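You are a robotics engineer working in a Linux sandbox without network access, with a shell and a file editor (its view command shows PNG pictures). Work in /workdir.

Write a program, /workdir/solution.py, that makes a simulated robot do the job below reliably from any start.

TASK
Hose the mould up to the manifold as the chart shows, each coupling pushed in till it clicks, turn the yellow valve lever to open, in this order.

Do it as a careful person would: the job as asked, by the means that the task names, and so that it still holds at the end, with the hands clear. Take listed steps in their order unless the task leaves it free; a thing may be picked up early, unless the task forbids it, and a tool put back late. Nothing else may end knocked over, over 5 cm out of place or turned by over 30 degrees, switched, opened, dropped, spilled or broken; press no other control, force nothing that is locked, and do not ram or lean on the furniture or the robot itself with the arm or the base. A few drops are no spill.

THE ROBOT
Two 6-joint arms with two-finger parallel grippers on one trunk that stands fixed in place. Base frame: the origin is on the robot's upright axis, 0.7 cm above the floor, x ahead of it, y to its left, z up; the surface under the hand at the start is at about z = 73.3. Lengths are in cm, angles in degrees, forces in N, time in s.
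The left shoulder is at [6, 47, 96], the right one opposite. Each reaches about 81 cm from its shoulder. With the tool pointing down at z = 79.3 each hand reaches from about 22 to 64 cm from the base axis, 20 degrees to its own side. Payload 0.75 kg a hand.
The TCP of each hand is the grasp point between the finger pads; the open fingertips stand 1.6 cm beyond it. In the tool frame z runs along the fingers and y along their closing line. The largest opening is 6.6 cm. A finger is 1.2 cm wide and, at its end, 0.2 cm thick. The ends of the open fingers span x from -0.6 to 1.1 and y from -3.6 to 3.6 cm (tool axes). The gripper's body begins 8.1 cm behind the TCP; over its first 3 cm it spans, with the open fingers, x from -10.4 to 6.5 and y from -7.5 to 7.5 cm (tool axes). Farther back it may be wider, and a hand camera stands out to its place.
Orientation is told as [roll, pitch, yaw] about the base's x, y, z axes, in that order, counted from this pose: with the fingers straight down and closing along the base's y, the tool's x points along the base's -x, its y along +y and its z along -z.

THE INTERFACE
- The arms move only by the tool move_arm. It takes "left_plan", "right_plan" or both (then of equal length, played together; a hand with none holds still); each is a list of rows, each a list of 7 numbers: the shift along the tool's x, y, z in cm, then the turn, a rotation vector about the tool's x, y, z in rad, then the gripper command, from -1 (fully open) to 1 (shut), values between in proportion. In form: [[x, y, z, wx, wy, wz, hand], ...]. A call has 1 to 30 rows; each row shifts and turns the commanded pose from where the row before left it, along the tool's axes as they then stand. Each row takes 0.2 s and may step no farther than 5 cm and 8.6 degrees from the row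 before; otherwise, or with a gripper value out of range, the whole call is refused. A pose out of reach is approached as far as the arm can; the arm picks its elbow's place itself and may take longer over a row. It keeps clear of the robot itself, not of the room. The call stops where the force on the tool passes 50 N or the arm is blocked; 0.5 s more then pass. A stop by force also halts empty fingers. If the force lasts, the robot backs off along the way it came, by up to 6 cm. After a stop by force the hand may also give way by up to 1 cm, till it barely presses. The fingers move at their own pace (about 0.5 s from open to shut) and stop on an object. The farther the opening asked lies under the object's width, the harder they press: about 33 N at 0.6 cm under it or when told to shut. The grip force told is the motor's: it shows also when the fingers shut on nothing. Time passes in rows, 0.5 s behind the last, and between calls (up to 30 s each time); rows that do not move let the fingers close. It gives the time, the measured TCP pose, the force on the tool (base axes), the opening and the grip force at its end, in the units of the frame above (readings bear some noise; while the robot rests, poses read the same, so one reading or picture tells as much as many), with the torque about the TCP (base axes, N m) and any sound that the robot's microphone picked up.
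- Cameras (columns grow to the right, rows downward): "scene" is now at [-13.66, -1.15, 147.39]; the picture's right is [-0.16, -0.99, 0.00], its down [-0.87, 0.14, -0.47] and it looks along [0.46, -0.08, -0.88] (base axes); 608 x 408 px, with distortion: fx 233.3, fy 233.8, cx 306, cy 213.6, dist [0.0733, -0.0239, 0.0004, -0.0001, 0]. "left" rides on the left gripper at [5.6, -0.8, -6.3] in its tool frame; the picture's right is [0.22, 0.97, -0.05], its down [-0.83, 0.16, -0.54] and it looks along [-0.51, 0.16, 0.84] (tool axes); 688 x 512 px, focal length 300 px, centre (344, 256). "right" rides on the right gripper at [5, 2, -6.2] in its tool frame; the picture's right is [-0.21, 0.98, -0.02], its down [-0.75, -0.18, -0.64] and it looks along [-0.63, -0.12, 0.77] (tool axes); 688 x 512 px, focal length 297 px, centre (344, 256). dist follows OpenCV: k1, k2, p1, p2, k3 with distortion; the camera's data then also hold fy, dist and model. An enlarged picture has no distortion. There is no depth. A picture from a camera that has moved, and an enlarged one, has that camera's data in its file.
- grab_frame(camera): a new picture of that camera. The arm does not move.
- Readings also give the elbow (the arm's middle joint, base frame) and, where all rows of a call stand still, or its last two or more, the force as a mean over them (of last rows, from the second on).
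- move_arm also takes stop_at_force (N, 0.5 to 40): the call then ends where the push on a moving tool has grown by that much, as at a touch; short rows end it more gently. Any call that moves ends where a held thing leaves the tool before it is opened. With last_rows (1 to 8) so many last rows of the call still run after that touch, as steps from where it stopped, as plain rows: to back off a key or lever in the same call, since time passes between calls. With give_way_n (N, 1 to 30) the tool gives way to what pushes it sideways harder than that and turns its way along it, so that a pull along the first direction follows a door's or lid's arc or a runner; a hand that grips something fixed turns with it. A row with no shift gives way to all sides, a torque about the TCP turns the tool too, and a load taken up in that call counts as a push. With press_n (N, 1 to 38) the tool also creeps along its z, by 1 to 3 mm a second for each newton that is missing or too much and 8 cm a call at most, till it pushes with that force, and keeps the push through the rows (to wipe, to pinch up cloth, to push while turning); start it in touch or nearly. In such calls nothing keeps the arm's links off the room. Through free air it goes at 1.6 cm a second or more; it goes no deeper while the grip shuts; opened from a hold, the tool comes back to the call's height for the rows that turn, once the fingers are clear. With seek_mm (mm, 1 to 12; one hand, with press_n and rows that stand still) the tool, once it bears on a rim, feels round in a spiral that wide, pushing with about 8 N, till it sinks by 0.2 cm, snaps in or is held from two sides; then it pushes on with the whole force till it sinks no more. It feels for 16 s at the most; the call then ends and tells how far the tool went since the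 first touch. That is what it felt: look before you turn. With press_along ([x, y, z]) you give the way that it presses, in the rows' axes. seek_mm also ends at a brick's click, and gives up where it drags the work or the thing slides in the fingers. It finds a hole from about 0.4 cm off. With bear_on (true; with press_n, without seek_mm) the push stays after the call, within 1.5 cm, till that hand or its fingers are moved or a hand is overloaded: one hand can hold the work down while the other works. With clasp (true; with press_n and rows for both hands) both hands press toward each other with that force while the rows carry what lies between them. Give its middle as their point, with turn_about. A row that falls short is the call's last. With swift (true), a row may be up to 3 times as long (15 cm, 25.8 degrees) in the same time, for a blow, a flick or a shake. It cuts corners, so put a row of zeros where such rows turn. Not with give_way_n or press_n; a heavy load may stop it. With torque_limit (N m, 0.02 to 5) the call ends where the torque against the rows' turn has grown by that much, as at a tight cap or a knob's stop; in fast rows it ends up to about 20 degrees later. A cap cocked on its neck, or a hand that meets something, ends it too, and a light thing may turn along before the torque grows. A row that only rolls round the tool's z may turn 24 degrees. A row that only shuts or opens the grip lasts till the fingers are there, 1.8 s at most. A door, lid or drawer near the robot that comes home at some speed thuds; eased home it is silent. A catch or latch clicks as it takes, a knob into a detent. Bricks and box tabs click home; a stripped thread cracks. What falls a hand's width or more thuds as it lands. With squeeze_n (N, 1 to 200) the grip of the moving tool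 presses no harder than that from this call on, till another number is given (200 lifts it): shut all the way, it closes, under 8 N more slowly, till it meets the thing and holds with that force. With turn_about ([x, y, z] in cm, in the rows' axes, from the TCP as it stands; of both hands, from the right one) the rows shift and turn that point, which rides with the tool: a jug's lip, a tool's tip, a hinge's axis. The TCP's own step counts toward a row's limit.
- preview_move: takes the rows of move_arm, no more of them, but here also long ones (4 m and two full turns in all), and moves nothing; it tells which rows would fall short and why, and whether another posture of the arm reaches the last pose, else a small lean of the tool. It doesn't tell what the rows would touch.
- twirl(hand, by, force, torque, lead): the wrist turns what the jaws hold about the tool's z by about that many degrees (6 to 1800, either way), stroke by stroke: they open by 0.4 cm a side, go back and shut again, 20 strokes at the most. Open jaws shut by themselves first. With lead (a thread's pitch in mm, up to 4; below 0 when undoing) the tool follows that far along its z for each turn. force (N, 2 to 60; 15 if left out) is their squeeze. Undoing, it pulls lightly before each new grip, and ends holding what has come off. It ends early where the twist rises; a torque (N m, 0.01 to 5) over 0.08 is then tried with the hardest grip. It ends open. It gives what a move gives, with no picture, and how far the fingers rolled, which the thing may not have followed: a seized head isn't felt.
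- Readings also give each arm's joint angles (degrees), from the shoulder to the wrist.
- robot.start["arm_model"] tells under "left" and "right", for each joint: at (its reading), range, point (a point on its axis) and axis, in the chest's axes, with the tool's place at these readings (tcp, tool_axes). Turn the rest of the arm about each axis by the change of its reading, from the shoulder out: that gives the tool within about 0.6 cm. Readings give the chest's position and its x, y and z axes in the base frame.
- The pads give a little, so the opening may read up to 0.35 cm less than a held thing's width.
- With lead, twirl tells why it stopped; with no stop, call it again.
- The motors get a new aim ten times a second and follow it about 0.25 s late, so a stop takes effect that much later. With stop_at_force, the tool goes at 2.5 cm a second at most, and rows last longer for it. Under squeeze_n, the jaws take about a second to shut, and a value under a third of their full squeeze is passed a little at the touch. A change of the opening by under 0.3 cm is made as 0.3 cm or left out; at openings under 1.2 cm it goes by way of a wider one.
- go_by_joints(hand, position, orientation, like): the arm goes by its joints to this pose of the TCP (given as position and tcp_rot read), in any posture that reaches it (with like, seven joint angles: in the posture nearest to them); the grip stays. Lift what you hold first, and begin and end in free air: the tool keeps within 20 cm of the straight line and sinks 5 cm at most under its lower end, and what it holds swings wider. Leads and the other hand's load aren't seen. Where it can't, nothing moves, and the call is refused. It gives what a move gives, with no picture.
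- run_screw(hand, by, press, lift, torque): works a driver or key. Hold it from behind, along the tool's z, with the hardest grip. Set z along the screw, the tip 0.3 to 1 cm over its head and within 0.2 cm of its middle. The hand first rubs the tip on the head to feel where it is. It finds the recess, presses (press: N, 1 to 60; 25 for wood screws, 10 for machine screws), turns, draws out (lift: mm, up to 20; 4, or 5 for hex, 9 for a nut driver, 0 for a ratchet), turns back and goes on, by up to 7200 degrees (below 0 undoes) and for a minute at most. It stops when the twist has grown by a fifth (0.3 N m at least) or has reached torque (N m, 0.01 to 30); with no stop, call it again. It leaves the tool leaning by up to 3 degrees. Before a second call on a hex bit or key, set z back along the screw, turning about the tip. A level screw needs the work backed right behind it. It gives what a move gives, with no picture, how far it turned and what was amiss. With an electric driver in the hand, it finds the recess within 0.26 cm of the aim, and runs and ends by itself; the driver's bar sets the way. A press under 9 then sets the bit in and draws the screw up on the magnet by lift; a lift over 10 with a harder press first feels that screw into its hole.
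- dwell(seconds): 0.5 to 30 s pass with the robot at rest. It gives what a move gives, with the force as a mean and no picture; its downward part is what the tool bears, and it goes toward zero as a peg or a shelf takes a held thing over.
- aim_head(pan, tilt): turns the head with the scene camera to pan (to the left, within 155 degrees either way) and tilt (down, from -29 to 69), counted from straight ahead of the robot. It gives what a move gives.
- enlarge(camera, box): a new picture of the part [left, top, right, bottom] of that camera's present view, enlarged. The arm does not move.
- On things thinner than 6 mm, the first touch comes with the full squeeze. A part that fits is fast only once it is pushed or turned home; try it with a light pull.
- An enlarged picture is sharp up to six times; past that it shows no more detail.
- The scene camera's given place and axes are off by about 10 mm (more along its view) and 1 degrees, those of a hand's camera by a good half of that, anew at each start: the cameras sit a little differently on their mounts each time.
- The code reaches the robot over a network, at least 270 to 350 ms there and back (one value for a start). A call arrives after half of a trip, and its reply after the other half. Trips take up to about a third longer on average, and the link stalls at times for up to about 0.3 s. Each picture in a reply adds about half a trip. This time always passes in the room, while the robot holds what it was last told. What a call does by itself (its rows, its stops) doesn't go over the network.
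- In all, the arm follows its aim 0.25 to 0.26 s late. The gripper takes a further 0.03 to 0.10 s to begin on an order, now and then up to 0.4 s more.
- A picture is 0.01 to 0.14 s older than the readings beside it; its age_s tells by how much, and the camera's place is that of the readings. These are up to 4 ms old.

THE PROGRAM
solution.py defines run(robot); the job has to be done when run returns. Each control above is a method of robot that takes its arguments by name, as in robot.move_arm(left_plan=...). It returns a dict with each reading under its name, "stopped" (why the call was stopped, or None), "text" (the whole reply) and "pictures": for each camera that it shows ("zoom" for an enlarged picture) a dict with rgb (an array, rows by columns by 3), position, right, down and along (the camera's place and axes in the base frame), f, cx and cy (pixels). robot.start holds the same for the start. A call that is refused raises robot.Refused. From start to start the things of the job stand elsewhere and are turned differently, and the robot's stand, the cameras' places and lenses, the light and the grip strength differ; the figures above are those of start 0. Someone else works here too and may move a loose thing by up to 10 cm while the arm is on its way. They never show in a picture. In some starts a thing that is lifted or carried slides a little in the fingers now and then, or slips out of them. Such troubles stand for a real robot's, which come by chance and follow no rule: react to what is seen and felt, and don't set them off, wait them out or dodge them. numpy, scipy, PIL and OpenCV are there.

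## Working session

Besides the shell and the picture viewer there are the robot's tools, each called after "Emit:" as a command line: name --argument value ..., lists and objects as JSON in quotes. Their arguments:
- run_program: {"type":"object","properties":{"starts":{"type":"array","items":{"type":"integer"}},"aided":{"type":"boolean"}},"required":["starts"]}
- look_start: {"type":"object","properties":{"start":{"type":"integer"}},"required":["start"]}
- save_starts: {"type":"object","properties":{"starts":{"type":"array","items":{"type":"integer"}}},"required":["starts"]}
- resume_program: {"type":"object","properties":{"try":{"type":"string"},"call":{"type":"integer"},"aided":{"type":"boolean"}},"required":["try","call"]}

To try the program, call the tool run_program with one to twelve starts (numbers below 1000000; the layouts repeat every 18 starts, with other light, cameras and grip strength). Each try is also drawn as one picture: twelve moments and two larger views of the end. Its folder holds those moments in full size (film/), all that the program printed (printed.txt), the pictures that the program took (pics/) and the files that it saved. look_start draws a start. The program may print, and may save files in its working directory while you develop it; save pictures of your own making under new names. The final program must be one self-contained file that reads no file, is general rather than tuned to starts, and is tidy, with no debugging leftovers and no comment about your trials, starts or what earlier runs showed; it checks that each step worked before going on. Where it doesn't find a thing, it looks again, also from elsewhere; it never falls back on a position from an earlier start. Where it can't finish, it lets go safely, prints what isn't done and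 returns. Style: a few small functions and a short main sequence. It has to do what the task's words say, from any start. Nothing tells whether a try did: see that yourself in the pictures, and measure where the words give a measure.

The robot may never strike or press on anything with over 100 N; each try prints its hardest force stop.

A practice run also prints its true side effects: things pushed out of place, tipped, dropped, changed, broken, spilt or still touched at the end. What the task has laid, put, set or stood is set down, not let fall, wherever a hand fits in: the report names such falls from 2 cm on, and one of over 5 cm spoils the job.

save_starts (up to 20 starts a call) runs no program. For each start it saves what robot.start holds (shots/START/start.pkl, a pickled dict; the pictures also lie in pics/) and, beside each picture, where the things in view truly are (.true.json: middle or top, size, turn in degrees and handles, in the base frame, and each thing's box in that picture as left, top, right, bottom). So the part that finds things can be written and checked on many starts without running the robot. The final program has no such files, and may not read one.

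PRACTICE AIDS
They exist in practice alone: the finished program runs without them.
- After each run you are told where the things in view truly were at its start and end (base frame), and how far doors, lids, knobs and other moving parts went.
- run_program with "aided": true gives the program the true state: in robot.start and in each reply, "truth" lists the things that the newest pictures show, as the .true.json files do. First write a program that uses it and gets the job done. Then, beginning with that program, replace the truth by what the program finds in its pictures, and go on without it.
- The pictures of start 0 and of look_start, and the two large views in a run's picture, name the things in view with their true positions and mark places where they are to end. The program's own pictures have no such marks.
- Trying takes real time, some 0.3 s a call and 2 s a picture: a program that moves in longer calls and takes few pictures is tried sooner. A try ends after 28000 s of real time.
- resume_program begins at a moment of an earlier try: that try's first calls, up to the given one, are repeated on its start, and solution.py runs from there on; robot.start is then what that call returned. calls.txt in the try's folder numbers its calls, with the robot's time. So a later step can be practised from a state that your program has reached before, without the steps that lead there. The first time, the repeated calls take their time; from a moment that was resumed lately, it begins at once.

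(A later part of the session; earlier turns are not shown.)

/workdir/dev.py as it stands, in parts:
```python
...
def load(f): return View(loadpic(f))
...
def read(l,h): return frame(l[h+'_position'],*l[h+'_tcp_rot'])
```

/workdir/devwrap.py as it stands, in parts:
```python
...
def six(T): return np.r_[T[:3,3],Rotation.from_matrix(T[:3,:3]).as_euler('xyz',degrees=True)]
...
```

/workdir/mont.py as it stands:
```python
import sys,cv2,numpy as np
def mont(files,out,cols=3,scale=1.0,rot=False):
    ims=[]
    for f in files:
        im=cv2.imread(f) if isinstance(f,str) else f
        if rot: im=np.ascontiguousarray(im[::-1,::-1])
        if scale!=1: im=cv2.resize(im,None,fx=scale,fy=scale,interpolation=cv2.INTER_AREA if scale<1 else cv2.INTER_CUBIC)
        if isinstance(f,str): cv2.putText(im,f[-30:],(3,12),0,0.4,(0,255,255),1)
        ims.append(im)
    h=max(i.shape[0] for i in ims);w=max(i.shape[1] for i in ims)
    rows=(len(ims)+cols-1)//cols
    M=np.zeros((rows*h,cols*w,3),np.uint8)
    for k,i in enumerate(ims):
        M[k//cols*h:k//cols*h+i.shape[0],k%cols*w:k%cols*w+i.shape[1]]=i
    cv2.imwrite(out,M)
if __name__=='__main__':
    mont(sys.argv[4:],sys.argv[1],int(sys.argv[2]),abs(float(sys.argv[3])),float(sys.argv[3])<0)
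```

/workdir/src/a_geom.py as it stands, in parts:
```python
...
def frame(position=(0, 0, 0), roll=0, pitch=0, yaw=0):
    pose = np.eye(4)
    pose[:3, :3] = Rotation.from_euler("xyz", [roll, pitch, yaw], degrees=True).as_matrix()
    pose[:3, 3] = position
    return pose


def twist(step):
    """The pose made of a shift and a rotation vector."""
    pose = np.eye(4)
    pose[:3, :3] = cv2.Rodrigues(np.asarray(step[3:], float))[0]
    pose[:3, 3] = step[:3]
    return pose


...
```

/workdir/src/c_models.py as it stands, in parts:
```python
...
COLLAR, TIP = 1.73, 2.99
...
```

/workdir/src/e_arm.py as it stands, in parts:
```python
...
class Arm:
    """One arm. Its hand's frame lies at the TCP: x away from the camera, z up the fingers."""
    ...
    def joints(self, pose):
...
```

```bash
cd /workdir && cat src/d_find.py src/e_arm.py
```

```text
# ---------------------------------------------------------------- finding things

BENCH_MIDDLE = np.array([52.0, 0, 79])


def blur(image, sigma):
    return cv2.GaussianBlur(image.astype(np.float32), (0, 0), sigma)


def look_map(view, look, sigma):
    """How much each part of the picture has that look, up to 1."""
    brightness = view.rgb.max(-1)
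    if look == "light":
        level = np.log(view.rgb.min(-1) + 40)
        return np.clip((blur(level, sigma) - blur(level, 4 * sigma)) * 4, -0.3, 1)
    if look == "ring":
        return np.interp(look_map(view, "brass", sigma), [0, 0.15, 0.45, 0.7], [0, 1, 1, 0])
    if look == "dark":
        return blur(brightness < 0.62 * np.percentile(brightness, 75), sigma)
    return blur(has_colour(blur(view.rgb, 0.7), look), sigma)


def grid(*spans):
    """All combinations of steps; a span is (half width, step)."""
    steps = [np.arange(-round(half / step), round(half / step) + 1) * step for half, step in spans]
    return np.stack(np.meshgrid(*steps, indexing="ij"), -1).reshape(-1, len(spans))


def search(view, spots, maps, places, yaws):
    """The level pose, out of these places and yaws, where the spots look most as they should."""
    best = -np.inf, None
    for yaw in yaws:
        score = np.zeros(len(places))
        turn = frame(yaw=yaw)
        for point, look, weight in spots:
            pixels = np.rint(view.project(places + place(turn, point))).astype(int)
            shown = view.shows(pixels, 0)
            score[shown] += weight * maps[look][pixels[shown, 1], pixels[shown, 0]]
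        if score.max() > best[0]:
            best = score.max(), frame(places[score.argmax()], yaw=yaw)
    return best


def coarse_pose(view, shape, places, yaws, grain=0.5):
    sigma = grain * view.scale(places.mean(0))
    maps = {look: look_map(view, look, sigma) for look in {spot[1] for spot in shape.spots}}
    return search(view, shape.spots, maps, places, yaws)[1]


def find_block(view, name, guess, span, tilt):
    """The pose of the mould or manifold near `guess`, or None."""
    shape = SHAPES[name]
    places = guess[:3, 3] + grid((span, 0.4), (span, 0.4), (span, 1)) @ view.pose[:3, :3].T
    pose = coarse_pose(view, shape, places, heading(guess) + np.arange(-9, 10, 3))
    outline = shape.outline
    if unit(place(inv(pose), view.pose[:3, 3]))[0] > -0.25:
        outline = Outline(*(field[outline.points[:, 0] > 0.1] for field in outline))
    pose, hits = fit(view, pose, outline, 0.6, (3, 3, 3, tilt, tilt, 6))
    return pose if hits.mean() > 0.42 else None


def find_block_anywhere(view, name):
    places = BENCH_MIDDLE + grid((28, 0.7), (45, 0.7), (0, 1))
    for _ in range(3):
        guess = coarse_pose(view, SHAPES[name], places, range(-115, 116, 5), grain=0.6)
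        pose = find_block(view, name, guess, 1, 1)
        if pose is not None:
            return pose
        places = places[norm(places - guess[:3, 3], axis=1) > 4]
    return None


def find_camera_mount(view):
    """The true pose of a hand's camera, given a view of its open fingers in the hand's frame."""
    shape = SHAPES["fingers"]
    places = grid((1.4, 0.1), (1.4, 0.1), (2.6, 0.2)) @ view.pose[:3, :3].T
    pose = coarse_pose(view, shape, places, [0], grain=0.08)
    pose, hits = fit(view, pose, shape.outline, 0.25, (2, 2, 2, 0.4, 0.4, 0.4))
    return inv(pose) @ view.pose if hits.mean() > 0.8 else None


def read_chart(view):
    """The ports of each hose, from the colour of the line under each of the chart's dots."""
    brass = has_colour(blur(view.rgb, 0.7), "brass")
    _, _, stats, dots = cv2.connectedComponentsWithStats(brass.astype(np.uint8))
    width, height, area = stats[:, 2:].T
    dots = dots[(area > 12) & (area > 0.6 * width * height) & (width < 2 * height) & (width < 40)]
    dots = dots[np.argsort(dots[:, 0])]
    for first, last in combinations(dots, 2):
        along = last - first
        down = along[::-1] * [-1, 1]
        u, v = np.array([along, down]) @ (dots - first).T / (along @ along)
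        row = dots[(abs(v) < 0.012) & (abs(u - 0.5) < 0.51)]
        if len(row) != len(PORTS):
            continue
        chart = {"blue": [], "black": [], "red": []}
        for port, dot in zip(PORTS, row):
            rgb = view.sample(dot + 0.06 * down + np.linspace(-0.04, 0.04, 41)[:, None] * along)
            ink = rgb[rgb.min(1).argmin()]
            chart[next((c for c in ("red", "blue") if has_colour(ink, c)), "black")].append(port)
        if all(len(ports) == 2 for ports in chart.values()):
            return chart
    return None


def blobs(mask, least):
    _, _, stats, middles = cv2.connectedComponentsWithStats(mask.astype(np.uint8))
    return middles[1:][stats[1:, 4] >= least]


def find_couplings(view, colour, height, leeway):
    """The couplings of that colour that lie about level near that height, the clearest first."""
    look = "dark" if colour == "black" else colour
    spots = [((x, y, 0), look, 1 / 6) for x in (-0.6, 0, 0.6) for y in (-0.55, 0.55)]
    spots += [((0, y, 0), look, -0.15) for y in (-1.5, 1.5)]
    spots += [((x, 0, z), "brass", 0.35) for x, z in ((1.55, 0.75), (2.2, 0.3), (2.7, 0.1))]
    spots += [((-1.9, 0, 0.55), look, -0.2), ((0, 0, 0), "brass", -1)]
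    middle = view.on_level(view.size / 2, height)
    maps = {k: look_map(view, k, 0.12 * view.scale(middle)) for k in (look, "brass")}
    found = []
    for tip in view.on_level(blobs(maps["brass"] > 0.4, 0.3 * view.scale(middle) ** 2), height):
        places = tip + grid((3, 0.25), (3, 0.25), (0, 1))
        score, pose = search(view, spots, maps, places, range(0, 360, 12))
        if score < 1:
            continue
        pose, hits = fit(view, pose, lambda eye: coupling_outline(colour, eye), 0.45,
                         (5, 5, leeway, 0.1, 12, 20))
        if hits.mean() > 0.55:
            found.append((hits.mean(), pose))
    found = [pose for _, pose in sorted(found, key=lambda item: -item[0])]
    return [pose for i, pose in enumerate(found)
            if all(norm(pose[:3, 3] - other[:3, 3]) > 1.5 for other in found[:i])]


# ---------------------------------------------------------------- the arms

OPEN = 6.6
JOINT_RANGES = np.array([[-120, -40, 18, -80, 20, -168], [120, 78.5, 140, 80, 120, 168]])


def about_y(angle):
    c, s = np.cos(angle), np.sin(angle)
    return np.array([[c, 0, s], [0, 1, 0], [-s, 0, c]])


def about_z(angle):
    c, s = np.cos(angle), np.sin(angle)
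    return np.array([[c, -s, 0], [s, c, 0], [0, 0, 1]])


class Arm:
    """One arm. Its hand's frame lies at the TCP: x away from the camera, z up the fingers."""

    def __init__(self, robot, side):
        self.robot, self.side, self.reply = robot, side, robot.start
        model = robot.start["arm_model"][side]
        points = np.array(model["point"])
        self.shoulder = points[1] + robot.start["chest position"]
        self.links = norm(np.diff([points[1], points[3], points[5], model["tcp"]], axis=0), axis=1)
        self.home = frame((27, np.sign(self.shoulder[1]) * 52, 108))
        self.offsets = np.zeros(6)  # true joint angles less the motors' angles
        self.aim, self.jaws = self.pose(), OPEN
        self.given_mount = inv(self.aim) @ View(robot.start["pictures"][side]).pose
        self.mount = self.given_mount
        # How far each joint trails its command when it turns down, and when it turns up.
        self.lag = np.radians([[-0.1, -0.9, -0.3, -0.3, -0.35, -0.2], [0.1, 0.35, 0.5, 0.1, 0.1, 0.2]])

    def __getitem__(self, reading):
        return self.reply[f"{self.side}_{reading}"]

    def angles(self):
        return self.joints(frame(self["position"], *self["tcp_rot"])) + self.offsets

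    def pose(self):
        return self.pose_at(self.angles())

    def joints(self, pose):
        upper, fore, hand = self.links
        wrist = pose[:3, 3] + hand * pose[:3, 2] - self.shoulder
        far = norm(wrist)
        waist = np.arctan2(wrist[1], wrist[0])
        shoulder = np.arccos(wrist[2] / far) - np.arccos(
            np.clip((upper ** 2 + far ** 2 - fore ** 2) / (2 * upper * far), -1, 1))
        elbow = np.arccos(np.clip((far ** 2 - upper ** 2 - fore ** 2) / (2 * upper * fore), -1, 1))
        rest = (about_z(waist) @ about_y(shoulder + elbow)).T @ pose[:3, :3] * [-1, 1, -1]
        return np.array([waist, shoulder, elbow, np.arctan2(rest[1, 2], rest[0, 2]),
                         np.arccos(rest[2, 2]), np.arctan2(rest[2, 1], -rest[2, 0])])

    def pose_at(self, joints):
        upper = about_z(joints[0]) @ about_y(joints[1])
        fore = upper @ about_y(joints[2])
        hand = fore @ about_z(joints[3]) @ about_y(joints[4]) @ about_z(joints[5])
        pose = np.eye(4)
        pose[:3, :3] = hand * [-1, 1, -1]
        pose[:3, 3] = self.shoulder + self.links @ [upper[:, 2], fore[:, 2], hand[:, 2]]
        return pose

    def spare(self, pose):
        """Degrees left before a joint leaves its useful range; below 0 out of reach."""
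        return np.min((np.degrees(self.joints(pose)) - JOINT_RANGES) * [[1], [-1]])

    def move(self, *poses, step=3.0, rest=1):
        """Lead the commanded pose straight through these poses."""
        rows = []
        for pose in poses:
            pose = self.pose_at(self.joints(pose) - self.offsets)
            way = untwist(inv(self.aim) @ pose)
            count = int(max(norm(way[:3]) / step, norm(way[3:]) / np.radians(2.4 * step))) + 1
            for i in range(count):
                rows.append(np.r_[way[:3] @ twist(way * i / count)[:3, :3], way[3:]] / count)
            self.aim = pose
        rows = [[*map(float, row * np.tile([-1, 1, -1], 2)), float(1 - 2 * self.jaws / OPEN)]
                for row in rows + [np.zeros(6)] * rest]
        for i in range(0, len(rows), 30):
            self.reply = self.robot.move_arm(**{f"{self.side}_plan": rows[i:i + 30]})
            if self.reply["stopped"]:
                raise Failed(f"the {self.side} arm was stopped: {self.reply['stopped']}")

    def nudge(self, pose):
        """Go to a near pose, leading each joint by what its friction holds it back."""
        before, goal = self.angles(), self.joints(pose)
        due = abs(goal - before) > np.radians([0.03, 0.04, 0.05, 0.15, 0.1, 0.3])
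        up, each = (goal > before).astype(int), np.arange(6)
        aim = np.where(due, goal + self.lag[up, each], self.joints(self.aim) + self.offsets)
        self.move(self.pose_at(aim), step=0.6, rest=2)
        learnt = self.lag[up, each] + np.clip(goal - self.angles(), -0.005, 0.005)
        self.lag[up[due], each[due]] = np.clip(learnt, -0.035, 0.035)[due]

    def settle(self, pose, within, tries=6):
        for _ in range(tries):
            self.nudge(pose)
            if norm(self.pose()[:3, 3] - pose[:3, 3]) < within:
                return

    def grip(self, width):
        self.jaws = width
        self.move()

    def look(self, point=None, width=None):
        """The camera's view, or its enlarged view of so many cm around a point."""
        camera = self.pose() @ self.mount
        view = take_view(self.robot, self.side, camera, point, width)
        view.pose = camera
        return view


def take_view(robot, name, camera, point, width):
    if point is None:
        return View(robot.grab_frame(camera=name)["pictures"][name])
    lens = View(robot.start["pictures"][name])
    lens.pose = camera
    half = lens.size / 2 * np.clip(width * lens.scale(point) / lens.size[0], 1 / 6, 0.95)
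    middle = np.clip(lens.project(point), half, lens.size - half)
    box = [int(edge) for edge in np.r_[middle - half, middle + half]]
    return View(robot.enlarge(camera=name, box=box)["pictures"]["zoom"])
```

```bash
cd /workdir && cat src/f_bench.py e5.py devwrap.py build.sh dev.py
```

```text
# ---------------------------------------------------------------- the bench

class Bench:
    """What is known of the work, in one frame that both arms and the head camera share."""

    def __init__(self, robot):
        self.robot = robot
        self.arms = [Arm(robot, "left"), Arm(robot, "right")]
        self.blocks, self.chart = {}, None
        self.head, self.head_fix = None, np.eye(4)

    def aim_head(self, pan, tilt):
        self.robot.aim_head(pan=pan, tilt=tilt)
        self.head = take_view(self.robot, "scene", None, None, None).pose

    def look(self, point, width):
        camera = self.head @ self.head_fix
        view = take_view(self.robot, "scene", camera, np.asarray(point, float), width)
        view.pose = camera
        return view

    def port(self, name):
        block, y = PORTS[name]
        return self.blocks[block] @ frame((0, y, 0))

    def top(self):
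        return self.blocks["manifold"][2, 3] - PORT_HEIGHT


def first_found(what, attempts):
    for found in attempts:
        if found is not None:
            return found
    raise Failed(f"{what} was not found")


def overviews(bench):
    for pan, tilt, y, width in ((-4, 52, 5, 125), (15, 45, 25, 90), (-10, 48, -10, 90), (0, 50, 0, 150)):
        bench.aim_head(pan, tilt)
        yield bench.look(BENCH_MIDDLE + (3, y, 0), width)


def finger_views(arm):
    for yaw in (0, 25, -25, 50, -50):
        arm.move(frame((32, arm.home[1, 3] * 0.55, 100), yaw=yaw), rest=2)
        view = arm.look()
        view.pose = arm.given_mount
        yield view


def viewpoints(arm, block, count):
    """Widely different poses, well above the work, from which the hand sees a block's ports."""
    poses = []
    for yaw, tilt, roll, far in product((0, -20, 20, -40, 40), (32, 22, 0), (0, -20, 20), (27, 34)):
        down = np.radians(tilt + 42 if tilt else 40)
        sight = arm.mount[:3, 3] * (1, -2 if tilt == 0 else 0, 1) + far * np.array([np.cos(down), 0, -np.sin(down)])
        pose = frame(block[:3, 3], roll, -tilt, heading(block) + yaw) @ frame(-sight)
        if arm.spare(pose) > 3 and pose[2, 3] > block[2, 3] + 10 and 28 < pose[0, 3] < 56:
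            poses.append(pose)
    chosen = poses[:1]
    while 0 < len(chosen) < min(count, len(poses)):
        chosen.append(max(poses, key=lambda p: min(norm(p[:3, :3] - q[:3, :3]) for q in chosen)))
    return sorted(chosen, key=heading)


def solve_offsets(bench, sightings):
    """Fit the arms' joint offsets and the blocks' level poses to what the hands have seen."""
    seen = dict(bench.blocks)

    def misfit(x):
        for arm, offsets in zip(bench.arms, x[:12].reshape(2, 6)):
            arm.offsets = np.radians(offsets)
        for (name, pose), step in zip(seen.items(), x[12:].reshape(2, 4)):
            bench.blocks[name] = frame(pose[:3, 3] + step[:3], yaw=heading(pose) + step[3])
        errors = [untwist(inv(bench.blocks[name]) @ arm.pose_at(angles + arm.offsets) @ relative)
                  for arm, angles, name, relative in sightings]
        misfit.e = np.array(errors)  #DEV
        return np.r_[np.ravel(errors / np.repeat([0.12, 0.01], 3)),
                     x / np.r_[[0.7, 0.7, 0.7, 3, 3, 3] * 2, [5] * 8]]

    misfit(least_squares(misfit, np.zeros(20), loss="soft_l1", f_scale=2).x)
    note('calib', len(sightings), np.sqrt((misfit.e**2).mean(0))*[1,1,1,57,57,57], *[np.degrees(a.offsets) for a in bench.arms], *bench.blocks.values())  #DEV
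    return seen


def align_head(bench, view, seen):
    """Correct the head camera's pose so that it sees the blocks where the hands do."""
    def pixels(blocks):
        return np.ravel(np.concatenate([view.project(place(blocks[name], SHAPES[name].outline.points[::9]))
                                        for name in seen]))

    def misfit(step):
        view.pose = bench.head @ twist(step)
        return np.r_[(pixels(bench.blocks) - wanted) / 0.5, step / np.repeat([1.5, 0.015], 3)]

    view.pose = bench.head
    wanted = pixels(seen)
    bench.head_fix = twist(least_squares(misfit, np.zeros(6)).x)
    note('head', bench.head_fix)  #DEV


def survey(bench):
    """Read the chart, find the blocks, and calibrate cameras and arms on them."""
    for arm in bench.arms:
        arm.mount = first_found("a finger", map(find_camera_mount, finger_views(arm)))
        arm.move(arm.home)
    bench.chart = first_found("the chart", map(read_chart, overviews(bench)))
    for view in overviews(bench):
        bench.blocks = {name: find_block_anywhere(view, name) for name in ("manifold", "mould")}
        if all(pose is not None for pose in bench.blocks.values()):
            break
    else:
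        raise Failed("the mould or the manifold was not found")
    sightings = []
    for arm in bench.arms:
        for name, block in bench.blocks.items():
            for pose in viewpoints(arm, block, 4):
                arm.move(pose, rest=3)
                found = find_block(arm.look(block[:3, 3], 36), name, block, 5, 8)
                note('sight', arm.side, name, arm.pose(), found)  #DEV
                if found is not None:
                    sightings.append((arm, arm.angles(), name, inv(arm.pose()) @ found))
        arm.move(frame((0, 0, 8)) @ arm.pose(), arm.home)
        if sum(sighting[0] is arm for sighting in sightings) < 2:
            raise Failed(f"the {arm.side} hand does not see the ports")
    align_head(bench, view, solve_offsets(bench, sightings))


GP=np.array([-.4,0,-.8])
def hand_for(C,tilt,roll=0): return C@frame(roll=roll)@frame(pitch=-tilt)@frame(-GP)
def tr(name,p):
    c=[t for t in SPY.truth or [] if t['name']==name]
    t=min(c,key=lambda t:norm(t['centre']-p)) if c else None
    return t and (t['centre'],t['yaw']+90,t['tilt'])
def st(a): return a['wrist_force'],a['opening'],{k:v for k,v in a.reply.items() if not k.startswith(('left','right','chest','head')) and k not in('text','time','truth','pictures','stopped')}
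def run(robot):
    b=Bench(robot); survey(b); a=b.arms[1]
    for y in (0,90):
        a.move(frame((30,-5,100),0,0,y) if y==0 else frame((30,-5,100),0,40,0)@frame(yaw=90),rest=3); b.look(place(a.pose(),(0,0,9)),45); note('shape',a.pose(),b.head@b.head_fix)
    a.move(a.home)
    col='blue'; out=lambda e:coupling_outline(col,e)
    C=max(find_couplings(b.look((41,-26,75),62),col,b.top()+.9,1),key=lambda T:T[1,3]); note('scene',C,tr('blue coupling',C[:3,3]))
    C=frame(C[:3,3],yaw=heading(C)); a.jaws=3.8
    a.move(frame((0,0,15))@hand_for(C,15))
    for up in (5,2):
        a.move(frame((0,0,up))@hand_for(C,15),rest=2)
        C,h=fit(a.look(),C,out,.7,(2,2,2,.1,6,8)); note('hover',C,h.mean()); C=frame(C[:3,3],yaw=heading(C))
    for i in range(3): a.nudge(hand_for(C,15)); note('down',inv(hand_for(C,15))@a.pose(),*st(a))
    a.grip(0); note('shut',inv(hand_for(C,15))@a.pose(),*st(a))
    a.move(frame((0,0,5))@hand_for(C,15))
    G=inv(hand_for(np.eye(4),15)); P=b.port('1')
    a.move(P@frame((-12,0,0))@inv(G))
    def measure(G,B,reach):
        v=a.look(place(a.pose()@G,(1.5,0,0)),12); H=a.pose()
        C,h=fit(v,H@G,out,reach,(1,1,1,.1,8,5)); G=inv(H)@C
        B,k=fit(v,B,SHAPES['mould'].outline,reach,(.5,.5,.5,.3,.3,.3)); P=B@frame((0,8.4,0))
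        note('meas G',G,h.mean(),'B',B,k.sum(),'tip',inv(P)@C@frame((TIP,0,0)),tr('blue coupling',C[:3,3])); return G,B,P
    B=b.blocks['mould']
    a.move(P@frame((-TIP-2.5,.7*a.mount[1,3],0))@inv(G),rest=2); G,B,P=measure(G,B,.5)
    for d,y in((1.8,.7),(1.2,0),(.6,0),(.2,0)):
        T=P@frame((-TIP-d,y*a.mount[1,3],0))@inv(G)
        for i in range(3):
            a.nudge(T); note('nudge',inv(T)@a.pose(),*st(a))
        G,B,P=measure(G,B,.2)
    for d in np.arange(0,4,.25):
        a.move(frame(.25*P[:3,0])@a.pose_at(a.joints(a.aim)+a.offsets),rest=2)
        note('push',inv(P)@a.pose()@G@frame((TIP,0,0)),np.degrees(a.joints(a.aim)+a.offsets-a.angles()),*st(a))
        if st(a)[2] or norm(a['wrist_force'])>42: break
        if d%1==.5: measure(G,B,.2)
    print(a.reply['text'][-300:])
    measure(G,B,.3)
    a.grip(3.4); measure(G,B,.3); a.move(frame((0,0,12))@a.pose(),a.home)
    b.look((45,-15,75),62); b.look(P[:3,3],30)


import pickle as _pk
class _Spy:
    def __init__(s,r): s._r=r; s.start=r.start; s.Refused=r.Refused; s.log=[]; s.last=r.start; s.n=0; s.truth=r.start.get('truth')
    def __getattr__(s,name):
        f=getattr(s._r,name)
        def g(**k):
            r=f(**k); s.n+=1
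            slim=lambda d:{a:b for a,b in d.items() if a not in('pictures','arm_model')}
            if 'time' in r: s.last=r
            if r.get('pictures'): s.truth=r.get('truth'); s.log.append((k['camera'],'pic',k,{**slim(s.last),'truth':s.truth,'n':s.n}))
            else: s.log.append((name,'call',k,{**slim(r),'n':s.n}))
            return r
        return g
_run=run
def run(robot):
    global SPY
    SPY=_Spy(robot); np.set_printoptions(precision=2,suppress=True,linewidth=200)
    try: _run(SPY)
    finally:
        _pk.dump(SPY.log,open('log.pkl','wb')); _pk.dump(_notes,open('notes.pkl','wb'))
        open('notes.txt','w').write('\n'.join(' '.join(' '.join(str(six(x) if getattr(x,'shape',0)==(4,4) else round(x,2) if isinstance(x,float) else x).split()) for x in n) for n in _notes)+'\n')
_notes=[]
def six(T): return np.r_[T[:3,3],Rotation.from_matrix(T[:3,:3]).as_euler('xyz',degrees=True)]
def note(*a): _notes.append((SPY.n,*a))
#!/bin/bash
cat src/[a-y]_*.py $1 devwrap.py > solution.py
import glob,json,pickle,sys,os
for f in sorted(glob.glob('/workdir/src/[a-y]_*.py')): exec(compile(open(f).read(),f,'exec'))
from mont import mont
np.set_printoptions(precision=2,suppress=True,linewidth=200)
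def loadpic(f):
    d=json.load(open(f[:-4]+'.json')); d['rgb']=cv2.imread(f)[...,::-1]; return d
def load(f): return View(loadpic(f))
def six(T): return np.r_[T[:3,3],Rotation.from_matrix(T[:3,:3]).as_euler('xyz',degrees=True)]
def draw(v,items,s=1,crop=None):
    im=np.clip(v.rgb[...,::-1],0,255).astype(np.uint8); im=cv2.resize(im,None,fx=s,fy=s,interpolation=cv2.INTER_CUBIC); allp=[]
    for T,o,h in items:
        if callable(o): o=o(place(inv(T),v.pose[:3,3]))
        P=(v.project(place(T,o.points))+.5)*s-.5; allp.append(P)
        if h is None or len(h)!=len(P): h=np.ones(len(P),bool)
        for p,k in zip(P,h):
            if abs(p).max()<1e4: cv2.circle(im,tuple(int(x) for x in np.round(p*8)),8,(0,255,0) if k else (255,0,255),-1,cv2.LINE_AA,3)
    if crop:
        c=np.concatenate(allp).mean(0); im=cv2.getRectSubPix(im,crop,tuple(float(x) for x in np.clip(c.round(),0,np.array(im.shape[1::-1])-1)))
    return im
def logpics(run):
    L=[l for l in pickle.load(open(run+'/log.pkl','rb')) if l[1]=='pic']
    F=[f for f in sorted(glob.glob(run+'/pics/*.png')) if '/000_' not in f]
    assert len(L)==len(F)
    return [(f,l[0],l[3]) for f,l in zip(F,L)]
def read(l,h): return frame(l[h+'_position'],*l[h+'_tcp_rot'])
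```

```bash
cd /workdir && ls runs/007_start3/pics | grep png | tr '\n' ' ' && sed -n '55,90p' runs/007_start3/calls.txt | cut -c1-200 && tail -45 runs/007_start3/notes.txt | cut -c1-260 && python mont.py tmp/m.png 3 0.6 runs/007_start3/pics/061_zoom.png runs/007_start3/pics/063_zoom.png runs/007_start3/pics/082_zoom.png $(ls runs/007_start3/pics/09*zoom.png runs/007_start3/pics/10*zoom.png| head -3)
```

```text
000_left.png 000_right.png 000_scene.png 002_left.png 006_right.png 010_scene.png 011_zoom.png 013_scene.png 014_zoom.png 017_zoom.png 019_zoom.png 022_zoom.png 024_zoom.png 027_zoom.png 029_zoom.png 032_zoom.png 034_zoom.png 039_zoom.png 041_zoom.png 044_zoom.png 046_zoom.png 049_zoom.png 051_zoom.png 054_zoom.png 056_zoom.png 061_zoom.png 063_zoom.png 066_zoom.png 070_right.png 072_right.png 082_zoom.png 087_zoom.png 091_zoom.png 096_zoom.png 101_zoom.png 105_zoom.png 111_zoom.png 117_zoom.png 120_zoom.png 122_zoom.png 125_zoom.png 126_zoom.png 55 111.3 s grab_frame
56 113.0 s move_arm
57 113.3 s grab_frame
58 115.6 s move_arm
59 117.1 s move_arm
60 118.7 s move_arm
61 120.0 s move_arm
62 121.5 s move_arm
63 124.2 s move_arm
64 126.0 s move_arm
65 126.4 s enlarge
66 128.3 s move_arm
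67 130.2 s move_arm
68 131.7 s move_arm
69 132.1 s enlarge
70 133.9 s move_arm
71 135.4 s move_arm
72 137.1 s move_arm
73 137.6 s enlarge
74 139.5 s move_arm
75 141.0 s move_arm
76 142.7 s move_arm
77 143.0 s enlarge
78 145.0 s move_arm
79 146.4 s move_arm
80 148.5 s move_arm
81 148.9 s enlarge
82 150.6 s move_arm
83 152.1 s move_arm
84 153.6 s move_arm
85 154.0 s enlarge
86 155.7 s move_arm
87 157.2 s move_arm
88 158.6 s move_arm
89 160.1 s move_arm
90 160.5 s enlarge
46 head [-0.41  2.09  1.06 -0.77 -0.21  0.17]
48 shape [ 29.73  -5.22 100.12  -0.    -0.01   0.2 ] [ -13.24   -0.11  146.64 -142.71    0.27  -93.9 ]
50 shape [ 29.92  -4.92 100.19  39.84   0.08  89.52] [ -13.24   -0.11  146.64 -142.71    0.27  -93.9 ]
52 scene [ 35.34 -23.13  73.86  -0.06   2.31 -39.09] ([35.9, -23.3, 74.1], -40.0, 90)
55 hover [ 35.12 -22.95  74.27  -0.02   1.98 -40.03] 0.87
57 hover [ 35.1  -22.94  74.33  -0.     1.83 -40.1 ] 0.84
58 down [-0.28  0.11  0.14  0.37  0.57  0.07] [0.2, 2.7, 5.2] 3.81 {}
59 down [-0.14 -0.05  0.02 -0.28  0.27 -0.12] [-6.3, -5.8, 2.7] 3.81 {}
60 down [ 0.04 -0.02  0.11  0.11  0.06 -0.13] [6.4, 8.7, -7.1] 3.81 {}
61 shut [ 0.06 -0.05  0.12  0.02  0.05 -0.51] [4.7, 4.2, -0.5] 1.65 {}
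65 meas G [-0.42 -0.01 -0.9   0.06 16.    0.23] 0.68 B [ 49.08 -10.69  79.17  -0.07   0.06  11.66] 122 tip [-2.66  0.36 -0.11  0.32  1.32  0.07] ([42.7, -3.2, 78.8], 11.0, 90)
66 nudge [-0.04 -0.35 -0.23 -0.6   0.22 -0.31] [-8.0, -9.8, 2.4] 1.65 {}
67 nudge [-0.2   0.09 -0.04 -0.14  0.51 -0.13] [-2.7, -2.7, -4.3] 1.65 {}
68 nudge [-0.13  0.   -0.04 -0.21  0.33  0.36] [3.3, 5.1, -4.1] 1.65 {}
69 meas G [-0.42 -0.01 -0.91  0.04 15.73  0.15] 0.58 B [ 49.04 -10.67  79.21  -0.08   0.1   11.63] 111 tip [-1.88  0.38 -0.13 -0.29  0.03  0.24] ([43.4, -3.0, 78.8], 12.0, 91)
70 nudge [-0.2  -0.17 -0.08 -0.11  0.36  0.31] [-9.7, -13.4, 1.9] 1.65 {}
71 nudge [-0.04 -0.09 -0.24 -0.35  0.14 -0.18] [-10.9, -15.1, 2.3] 1.65 {}
72 nudge [-0.19 -0.01 -0.3  -0.3   0.33 -0.38] [11.2, 15.4, -5.3] 1.65 {}
73 meas G [-0.42 -0.01 -0.92  0.03 15.17  0.13] 0.58 B [ 49.07 -10.69  79.19  -0.07   0.17  11.59] 105 tip [-1.33 -0.02 -0.32 -0.19 -0.3  -0.42] ([44.1, -3.3, 78.6], 11.0, 90)
74 nudge [-0.2   0.14  0.04 -0.08  0.12  0.08] [-11.5, -14.2, 1.8] 1.65 {}
75 nudge [ 0.17  0.02  0.06  0.19 -0.17 -0.01] [-10.8, -13.6, 1.9] 1.65 {}
76 nudge [-0.13  0.01 -0.2   0.2  -0.07  0.01] [4.0, 4.6, 2.2] 1.65 {}
77 meas G [-0.42 -0.01 -0.9   0.03 15.4   0.11] 0.64 B [ 49.04 -10.68  79.18  -0.1    0.17  11.59] 103 tip [-0.66  0.   -0.21  0.22  0.17  0.05] ([44.7, -3.1, 78.7], 11.0, 90)
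78 nudge [-0.21 -0.1  -0.04 -0.23  0.18  0.16] [-11.2, -13.8, 1.9] 1.65 {}
79 nudge [-0.06 -0.16 -0.24 -0.42  0.07 -0.13] [-11.5, -13.0, 2.5] 1.65 {}
80 nudge [-0.    0.03 -0.06 -0.01  0.19  0.25] [5.7, 7.6, -5.2] 1.65 {}
81 meas G [-0.42 -0.01 -0.91  0.04 15.07  0.16] 0.64 B [ 49.05 -10.69  79.21  -0.1    0.16  11.55] 99 tip [-0.2   0.05 -0.09 -0.09 -0.14  0.33] ([45.2, -3.0, 78.8], 12.0, 90)
82 push [-0.09  0.15  0.03  0.1  -0.34  0.38] [-0.14 -1.08 -0.49 -0.47 -0.08  0.07] [-2.8, -2.7, -5.7] 1.65 {}
83 push [ 0.11  0.35  0.47  0.38 -0.45  0.34] [-0.29 -0.71 -0.35 -0.62 -0.35 -0.02] [-8.9, -10.1, -3.5] 1.65 {}
84 push [ 0.07  0.76  0.91  0.67 -0.56  0.6 ] [-0.73 -0.16 -0.54 -0.75 -0.46 -0.13] [-11.3, -11.5, 0.6] 1.65 {}
85 meas G [-0.43 -0.01 -0.88 -0.   15.89  0.  ] 0.54 B [ 49.04 -10.72  79.16  -0.09   0.16  11.6 ] 116 tip [0.07 0.78 0.94 0.66 0.25 0.41] ([45.3, -2.3, 79.8], 12.0, 91)
86 push [ 0.1   0.94  1.04  0.67 -0.37  0.58] [-0.97 -0.04 -0.46 -0.88 -0.85 -0.3 ] [-17.4, -18.4, 2.0] 1.65 {}
87 push [ 0.1   1.12  1.05  0.67 -0.27  0.67] [-1.24  0.12 -0.72 -0.9  -0.85 -0.48] [-19.9, -20.6, 1.1] 1.65 {}
88 push [ 0.09  1.3   0.99  0.68 -0.07  0.66] [-1.51  0.16 -0.87 -0.98 -0.94 -0.74] [-21.2, -21.3, 1.9] 1.65 {}
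89 push [0.1  1.53 0.95 0.68 0.14 0.94] [-1.77  0.17 -0.91 -1.14 -1.05 -0.64] [-22.6, -21.8, 2.5] 1.65 {}
90 meas G [-0.43 -0.01 -0.9  -0.01 15.65 -0.03] 0.6 B [ 49.07 -10.71  79.18  -0.1    0.12  11.57] 111 tip [0.07 1.55 0.96 0.68 0.74 0.74] ([45.2, -1.5, 79.8], 12.0, 90)
91 push [0.09 1.77 0.87 0.68 0.33 1.03] [-2.06  0.13 -0.93 -1.24 -1.17 -0.82] [-24.0, -23.8, 3.1] 1.65 {}
92 push [0.1  1.94 0.79 0.59 0.54 1.09] [-2.32  0.11 -0.99 -1.26 -1.34 -1.  ] [-27.0, -23.3, 4.3] 1.65 {}
93 push [0.11 2.15 0.73 0.6  0.74 1.27] [-2.57  0.13 -1.09 -1.39 -1.41 -1.02] [-27.0, -24.7, 3.6] 1.65 {}
94 push [0.09 2.35 0.63 0.5  0.94 1.43] [-2.85  0.11 -1.2  -1.43 -1.53 -1.13] [-28.4, -25.2, 3.4] 1.65 {}
95 meas G [-0.43 -0.01 -0.9  -0.06 15.74 -0.22] 0.59 B [ 49.07 -10.73  79.19  -0.15   0.17  11.55] 60 tip [0.07 2.37 0.64 0.55 1.59 1.07] ([45.0, -0.7, 79.6], 13.0, 89)
96 push [0.09 2.62 0.53 0.51 1.24 1.61] [-3.13 -0.05 -1.01 -1.63 -1.79 -1.14] [-29.8, -27.0, 3.2] 1.65 {}
97 push [0.09 2.82 0.47 0.41 1.44 1.67] [-3.41 -0.1  -0.97 -1.65 -2.03 -1.34] [-31.8, -29.1, 3.4] 1.65 {}
98 meas G [-0.43 -0.01 -0.89 -0.03 15.62 -0.12] 0.57 B [ 49.06 -10.72  79.18  -0.13   0.11  11.56] 40 tip [0.07 2.83 0.49 0.44 2.03 1.39] ([44.9, -0.3, 79.4], 13.0, 89)
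100 meas G [-0.42 -0.01 -0.91  0.04 15.07  0.16] 0.0 B [ 49.06 -10.72  79.18  -0.15   0.18  11.51] 147 tip [ 2.2   1.38  1.03  1.08 -0.36  0.71] ([44.7, -0.7, 74.1], 18.0, 90)
```

View /workdir/tmp/m.png

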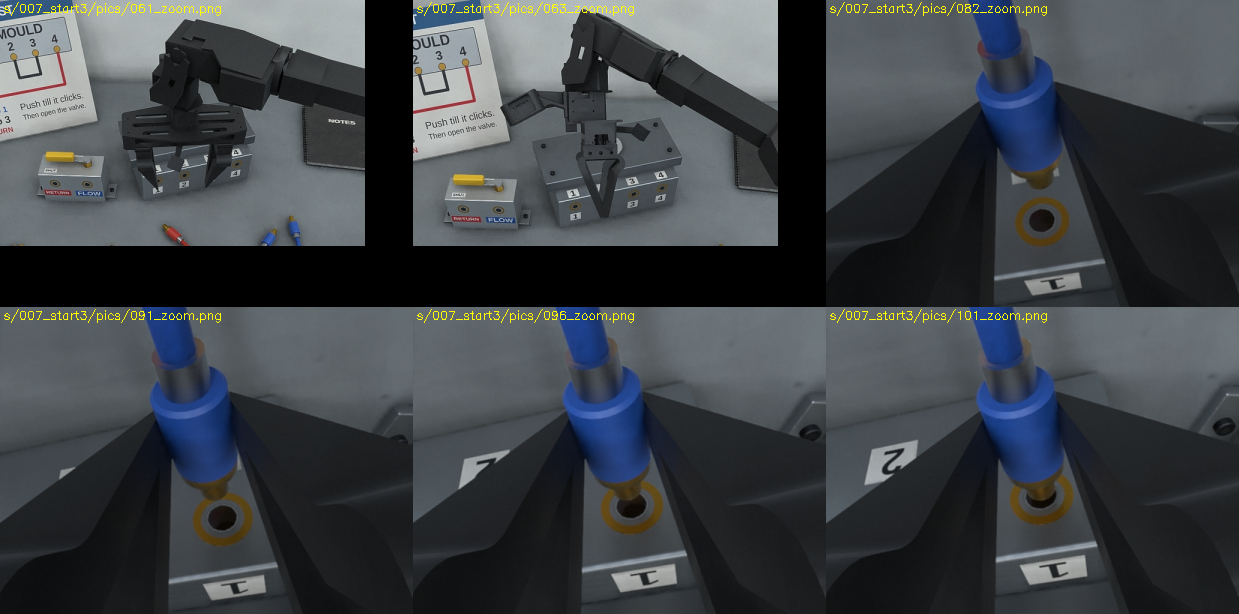

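```bash
cd /workdir && cat > e6.py <<'EOF'

def show(r,P0):
    T=frame(r['right_position'],*r['right_tcp_rot'])@frame((-.42,0,-.9),0,15.3)@frame((TIP,0,0))
    print(round(r['time'],1),six(inv(P0)@T),r['right_wrist_force'],r['right_opening'],r['stopped'],{k:v for k,v in r.items() if not k.startswith(('left','right','chest','head')) and k not in('text','time','truth','pictures','stopped')})
def run(robot):
    r=robot.move_arm(right_plan=[[0]*6+[1]])
    P0=frame(r['right_position'],*r['right_tcp_rot'])@frame((-.42,0,-.9),0,15.3)@frame((TIP,0,0))@frame((.66,0,.21))
    show(r,P0)
    way=[-float(np.cos(.267)),0,float(np.sin(.267))]
    r=robot.move_arm(right_plan=[[0]*6+[1]]*5,press_n=30,press_along=way,seek_mm=4); show(r,P0); print(r['text'])
    robot.grab_frame(camera='right')
    r=robot.move_arm(right_plan=[[0]*6+[1]]*3); show(r,P0)
EOF
./build.sh e6.py
```

```text
(no output)
```

Emit:
resume_program --try "007_start3" --call 76 --aided true

```text
start 3: the program ran to its end; ended at 163 s after 4 calls; force stops 1, the hardest at 50 N; side effects: wt blue hose a is still touched; picture: runs/008_start3/film.png
truly, at the start (base frame, cm): black hose middle [28.6, 33.7, 73.7]; black coupling middle [36.6, 26.3, 74.1], turned -155.0 degrees; black coupling middle [31.8, 23.6, 74.1], turned -138.0 degrees; red hose middle [25.4, -1.6, 73.7]; red coupling middle [33.8, 7.4, 74.1], turned -100.0 degrees; red coupling middle [38.5, -4.8, 74.1], turned -51.0 degrees; blue hose middle [26.9, -23.5, 73.7]; blue coupling middle [35.9, -23.3, 74.1], turned -130.0 degrees; blue coupling middle [38.2, -28.6, 74.1], turned -91.0 degrees; yellow valve lever middle [51.6, 15.5, 83.2], turned to 0.0 degrees (shut 0.0, open 90.0); steel mould middle [57.0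, -9.2, 78.5], turned -79.0 degrees
truly, at the end (base frame, cm): black hose middle [28.6, 33.7, 73.7]; black coupling middle [36.6, 26.3, 74.1], turned -155.0 degrees; black coupling middle [31.8, 23.6, 74.1], turned -138.0 degrees; red hose middle [25.4, -1.6, 73.7]; red coupling middle [33.8, 7.4, 74.1], turned -100.0 degrees; red coupling middle [38.5, -4.8, 74.1], turned -51.0 degrees; blue hose middle [33.0, -13.0, 75.2]; blue coupling middle [45.3, -2.5, 77.8], turned -74.0 degrees; blue coupling middle [38.3, -28.3, 74.1], turned -133.0 degrees; yellow valve lever middle [51.6, 15.5, 83.2], turned to 0.0 degrees (shut 0.0, open 90.0); steel mould middle [57.0, -9.2, 78.5], turned -79.0 degrees
truly, parts that move: yellow valve lever turns from 0 (shut) to 90 (open) degrees: 0 at the start, 0 to 0 on the way, 0 at the end
143.7 [-0.66  0.   -0.21  0.    0.    0.  ] [4.2, 4.7, 2.4] 1.65 None {}
161.2 [ 0.08  0.7  -1.31 -1.08  5.69  4.28] [7.8, 10.0, 0.1] 1.65 stopped in row 5 (right hand): the force on the tool passed its limit at 50 N (the readings are from after the stop); the commanded pose is now the measured one {'the right tool went since the first touch': [0.08, -0.06, -0.3], 'stops so far': '1, the hardest at 50 N', 'stopped in row 5 (right hand)': 'the force on the tool passed its limit at 50 N (the readings are from after the stop); the commanded pose is now the measured one'}
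time: 161.2
left_position: [26.67, 51.9, 107.83]
left_tcp_rot: [-1.0, -0.3, 0.2]
left_wrist_force: [0.1, 0.8, -0.2]
left_mean force: [-4.39, -1.53, -5.52]
left_torque: [-0.1, -0.04, -0.01]
left_opening: 6.61
left_grasp_force: 0.2
left_joint angles: [-14.3, -27.7, 0.0, 113.0, 1.0, 94.7, -14.1]
left_elbow: [-2.42, 44.9, 125.29]
right_position: [45.05, -2.45, 79.05]
right_tcp_rot: [1.3, -9.2, 13.6]
right_wrist_force: [7.8, 10.0, 0.1]
right_mean force: [-17.94, -6.14, -0.31]
right_torque: [-0.22, 0.26, -0.07]
right_opening: 1.65
right_grasp_force: 33.7
right_joint angles: [50.2, 54.9, 0.0, 53.7, -4.9, 63.3, 38.4]
right_elbow: [23.92, -25.48, 108.41]
right joints allow a turn about the tool's z of: [130.0, -210.0]
the right tool went since the first touch: [0.08, -0.06, -0.3]
chest position: [0.0, -0.0, 96.0]
chest axes: [[1.0, 0.0, 0.0], [0.0, 1.0, 0.0], [0.0, 0.0, 1.0]]
head pan, tilt: [-3.9, 51.9]
stops so far: 1, the hardest at 50 N
stopped in row 5 (right hand): the force on the tool passed its limit at 50 N (the readings are from after the stop); the commanded pose is now the measured one
163.2 [ 0.07  0.69 -1.32 -1.08  5.69  4.28] [1.3, 0.6, -0.7] 1.65 None {'stops so far': '1, the hardest at 50 N'}
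```

```bash
cd /workdir && cat > jl.py <<'EOF'
from dev import *
def joint_log(run,side='right',start=None):
    S=pickle.load(open(f'shots/{start}/start.pkl','rb'))
    class R: pass
    R.start=S
    a=Arm(R,side); aim=a.aim.copy(); out=[]
    for name,kind,k,r in pickle.load(open(run+'/log.pkl','rb')):
        if name!='move_arm': continue
        for row in k.get(side+'_plan',[]): aim=aim@twist(np.array(row[:6])*np.tile([-1,1,-1],2))
        out.append((r['n'],np.degrees(a.joints(aim)),np.degrees(a.joints(read(r,side))),r))
    return a,out
if __name__=='__main__':
    a,o=joint_log(sys.argv[1],start=int(sys.argv[2]))
    for p,q in zip(o,o[1:]):
        if int(sys.argv[3])<=q[0]<=int(sys.argv[4]): print(q[0],'dcmd',q[1]-p[1],'dq',q[2]-p[2],'lag',q[1]-q[2],q[3]['right_wrist_force'])
EOF
python jl.py runs/007_start3 3 54 97
```

```text
54 dcmd [  0.    12.18   5.12  -4.78 -16.29   7.53] dq [  0.14  12.33   4.06  -4.79 -16.19   7.68] lag [-0.4   0.57  0.43 -0.79 -0.32  0.26] [2.3, 2.6, 5.2]
56 dcmd [ 0.43  3.92  0.13 -1.68 -3.39  3.64] dq [ 0.3   4.04  0.08 -1.45 -3.45  3.5 ] lag [-0.27  0.46  0.49 -1.02 -0.27  0.4 ] [-0.4, 0.0, 3.7]
58 dcmd [-0.06  3.36  0.43 -1.84 -2.99  2.27] dq [-0.06  3.26  0.48 -1.74 -3.26  1.89] lag [-0.27  0.55  0.44 -1.12  0.    0.79] [0.2, 2.7, 5.2]
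59 dcmd [-0.17  0.2  -0.8  -0.29  0.45  0.29] dq [-0.1   0.25 -0.18 -0.19  0.62  0.26] lag [-0.35  0.51 -0.18 -1.21 -0.17  0.81] [-6.3, -5.8, 2.7]
60 dcmd [-0.07 -1.45  0.74 -0.29 -0.16  0.29] dq [-0.13 -0.31  0.27 -0.53 -0.31  0.29] lag [-0.29 -0.64  0.29 -0.97 -0.03  0.81] [6.4, 8.7, -7.1]
61 dcmd [0. 0. 0. 0. 0. 0.] dq [-0.02 -0.01 -0.01  0.05  0.11  0.33] lag [-0.27 -0.62  0.3  -1.01 -0.13  0.47] [4.7, 4.2, -0.5]
62 dcmd [ 0.35 -6.63 -0.76  4.56  7.26 -5.61] dq [ 0.15 -6.6  -0.01  4.    6.85 -5.26] lag [-0.08 -0.66 -0.45 -0.46  0.28  0.12] [1.5, 1.9, -8.3]
63 dcmd [ 11.78  15.6  -28.92   6.66   2.65 -46.34] dq [ 11.75  14.49 -29.12   6.23   3.24 -46.12] lag [-0.05  0.45 -0.24 -0.03 -0.31 -0.1 ] [-7.1, -10.9, 1.7]
64 dcmd [ -4.9    8.69 -16.88   2.63   6.95  -7.91] dq [ -5.     8.88 -16.83   3.14   6.68  -8.21] lag [ 0.05  0.26 -0.3  -0.54 -0.05  0.19] [-9.6, -14.1, 0.9]
66 dcmd [-0.5   1.12 -1.44 -1.78  0.    1.11] dq [-0.34  1.04 -1.42 -1.64  0.28  0.86] lag [-0.11  0.34 -0.32 -0.68 -0.33  0.45] [-8.0, -9.8, 2.4]
67 dcmd [ 0.39 -1.14 -0.14  1.07  0.03 -1.01] dq [ 0.29  0.05 -0.46  0.65  0.31 -0.36] lag [-0.01 -0.85  0.01 -0.26 -0.6  -0.2 ] [-2.7, -2.7, -4.3]
68 dcmd [-0.21 -0.21  0.6  -0.78 -0.29  0.  ] dq [-0.05 -0.07  0.14 -0.23 -0.15 -0.39] lag [-0.17 -0.99  0.47 -0.81 -0.74  0.19] [3.3, 5.1, -4.1]
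70 dcmd [-0.83  1.64 -1.36  1.04  0.76 -1.22] dq [-0.91  0.13 -0.32  0.61  0.14 -1.26] lag [-0.1   0.52 -0.57 -0.38 -0.12  0.23] [-9.7, -13.4, 1.9]
71 dcmd [ 0.16  0.17 -0.29 -0.62  0.    0.72] dq [ 0.04  0.55 -0.8  -0.37  0.28  0.7 ] lag [ 0.02  0.13 -0.06 -0.64 -0.4   0.25] [-10.9, -15.1, 2.3]
72 dcmd [ 0.   -1.51  0.79  0.43 -0.43  0.  ] dq [ 0.09  0.05  0.06  0.18 -0.    0.19] lag [-0.07 -1.42  0.67 -0.4  -0.83  0.05] [11.2, 15.4, -5.3]
74 dcmd [-0.7   2.49 -3.12  0.89  2.08 -1.76] dq [-0.43  0.81 -2.33  0.88  1.53 -1.62] lag [-0.35  0.26 -0.12 -0.39 -0.27 -0.08] [-11.5, -14.2, 1.8]
75 dcmd [-0.25 -0.   -0.07 -0.   -0.71  0.  ] dq [-0.35  0.04 -0.26  0.07 -0.24 -0.32] lag [-0.24  0.22  0.07 -0.45 -0.74  0.24] [-10.8, -13.6, 1.9]
76 dcmd [ 0.36  0.    0.8   0.    0.   -0.  ] dq [ 0.12 -0.04  0.75 -0.03 -0.61  0.24] lag [-0.    0.26  0.12 -0.42 -0.12  0.01] [4.0, 4.6, 2.2]
78 dcmd [-0.45  0.6  -1.61 -0.37  0.8  -0.  ] dq [-0.13  0.42 -1.05 -0.26  0.93 -0.26] lag [-0.32  0.44 -0.44 -0.54 -0.26  0.27] [-11.2, -13.8, 1.9]
79 dcmd [-0.08  0.18 -0.29  0.    0.    0.  ] dq [-0.11  0.44 -0.51 -0.21  0.11  0.29] lag [-0.29  0.18 -0.22 -0.33 -0.37 -0.02] [-11.5, -13.0, 2.5]
80 dcmd [ 0.32 -1.72 -0.    0.25  0.   -0.37] dq [ 0.01 -0.05 -0.33  0.48  0.16 -0.7 ] lag [ 0.02 -1.49  0.11 -0.56 -0.52  0.3 ] [5.7, 7.6, -5.2]
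82 dcmd [-0.17  0.42 -0.82  0.1   0.35 -0.29] dq [-0.01  0.02 -0.22  0.02 -0.08 -0.05] lag [-0.14 -1.08 -0.49 -0.47 -0.08  0.07] [-2.8, -2.7, -5.7]
83 dcmd [-0.17  0.43 -0.84  0.1   0.36 -0.29] dq [-0.02  0.06 -0.98  0.25  0.63 -0.2 ] lag [-0.29 -0.71 -0.35 -0.62 -0.35 -0.02] [-8.9, -10.1, -3.5]
84 dcmd [-0.17  0.44 -0.85  0.1   0.37 -0.29] dq [ 0.27 -0.11 -0.66  0.23  0.48 -0.17] lag [-0.73 -0.16 -0.54 -0.75 -0.46 -0.13] [-11.3, -11.5, 0.6]
86 dcmd [-0.17  0.45 -0.87  0.1   0.38 -0.29] dq [ 0.08  0.32 -0.95  0.22  0.77 -0.13] lag [-0.97 -0.04 -0.46 -0.88 -0.85 -0.3 ] [-17.4, -18.4, 2.0]
87 dcmd [-0.17  0.46 -0.89  0.1   0.39 -0.29] dq [ 0.1   0.3  -0.62  0.12  0.39 -0.1 ] lag [-1.24  0.12 -0.72 -0.9  -0.85 -0.48] [-19.9, -20.6, 1.1]
88 dcmd [-0.17  0.46 -0.9   0.1   0.4  -0.29] dq [ 0.1   0.42 -0.76  0.18  0.48 -0.03] lag [-1.51  0.16 -0.87 -0.98 -0.94 -0.74] [-21.2, -21.3, 1.9]
89 dcmd [-0.16  0.47 -0.92  0.1   0.41 -0.29] dq [ 0.09  0.47 -0.89  0.26  0.52 -0.38] lag [-1.77  0.17 -0.91 -1.14 -1.05 -0.64] [-22.6, -21.8, 2.5]
91 dcmd [-0.16  0.48 -0.94  0.1   0.42 -0.29] dq [ 0.13  0.52 -0.92  0.2   0.53 -0.11] lag [-2.06  0.13 -0.93 -1.24 -1.17 -0.82] [-24.0, -23.8, 3.1]
92 dcmd [-0.16  0.49 -0.96  0.1   0.43 -0.29] dq [ 0.1   0.52 -0.91  0.12  0.6  -0.11] lag [-2.32  0.11 -0.99 -1.26 -1.34 -1.  ] [-27.0, -23.3, 4.3]
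93 dcmd [-0.16  0.51 -0.99  0.1   0.44 -0.29] dq [ 0.09  0.49 -0.88  0.22  0.52 -0.26] lag [-2.57  0.13 -1.09 -1.39 -1.41 -1.02] [-27.0, -24.7, 3.6]
94 dcmd [-0.16  0.52 -1.01  0.1   0.45 -0.29] dq [ 0.12  0.53 -0.91  0.13  0.57 -0.17] lag [-2.85  0.11 -1.2  -1.43 -1.53 -1.13] [-28.4, -25.2, 3.4]
96 dcmd [-0.16  0.53 -1.04  0.1   0.47 -0.29] dq [ 0.12  0.69 -1.23  0.3   0.73 -0.28] lag [-3.13 -0.05 -1.01 -1.63 -1.79 -1.14] [-29.8, -27.0, 3.2]
97 dcmd [-0.16  0.54 -1.07  0.1   0.48 -0.29] dq [ 0.12  0.59 -1.1   0.11  0.72 -0.08] lag [-3.41 -0.1  -0.97 -1.65 -2.03 -1.34] [-31.8, -29.1, 3.4]
```

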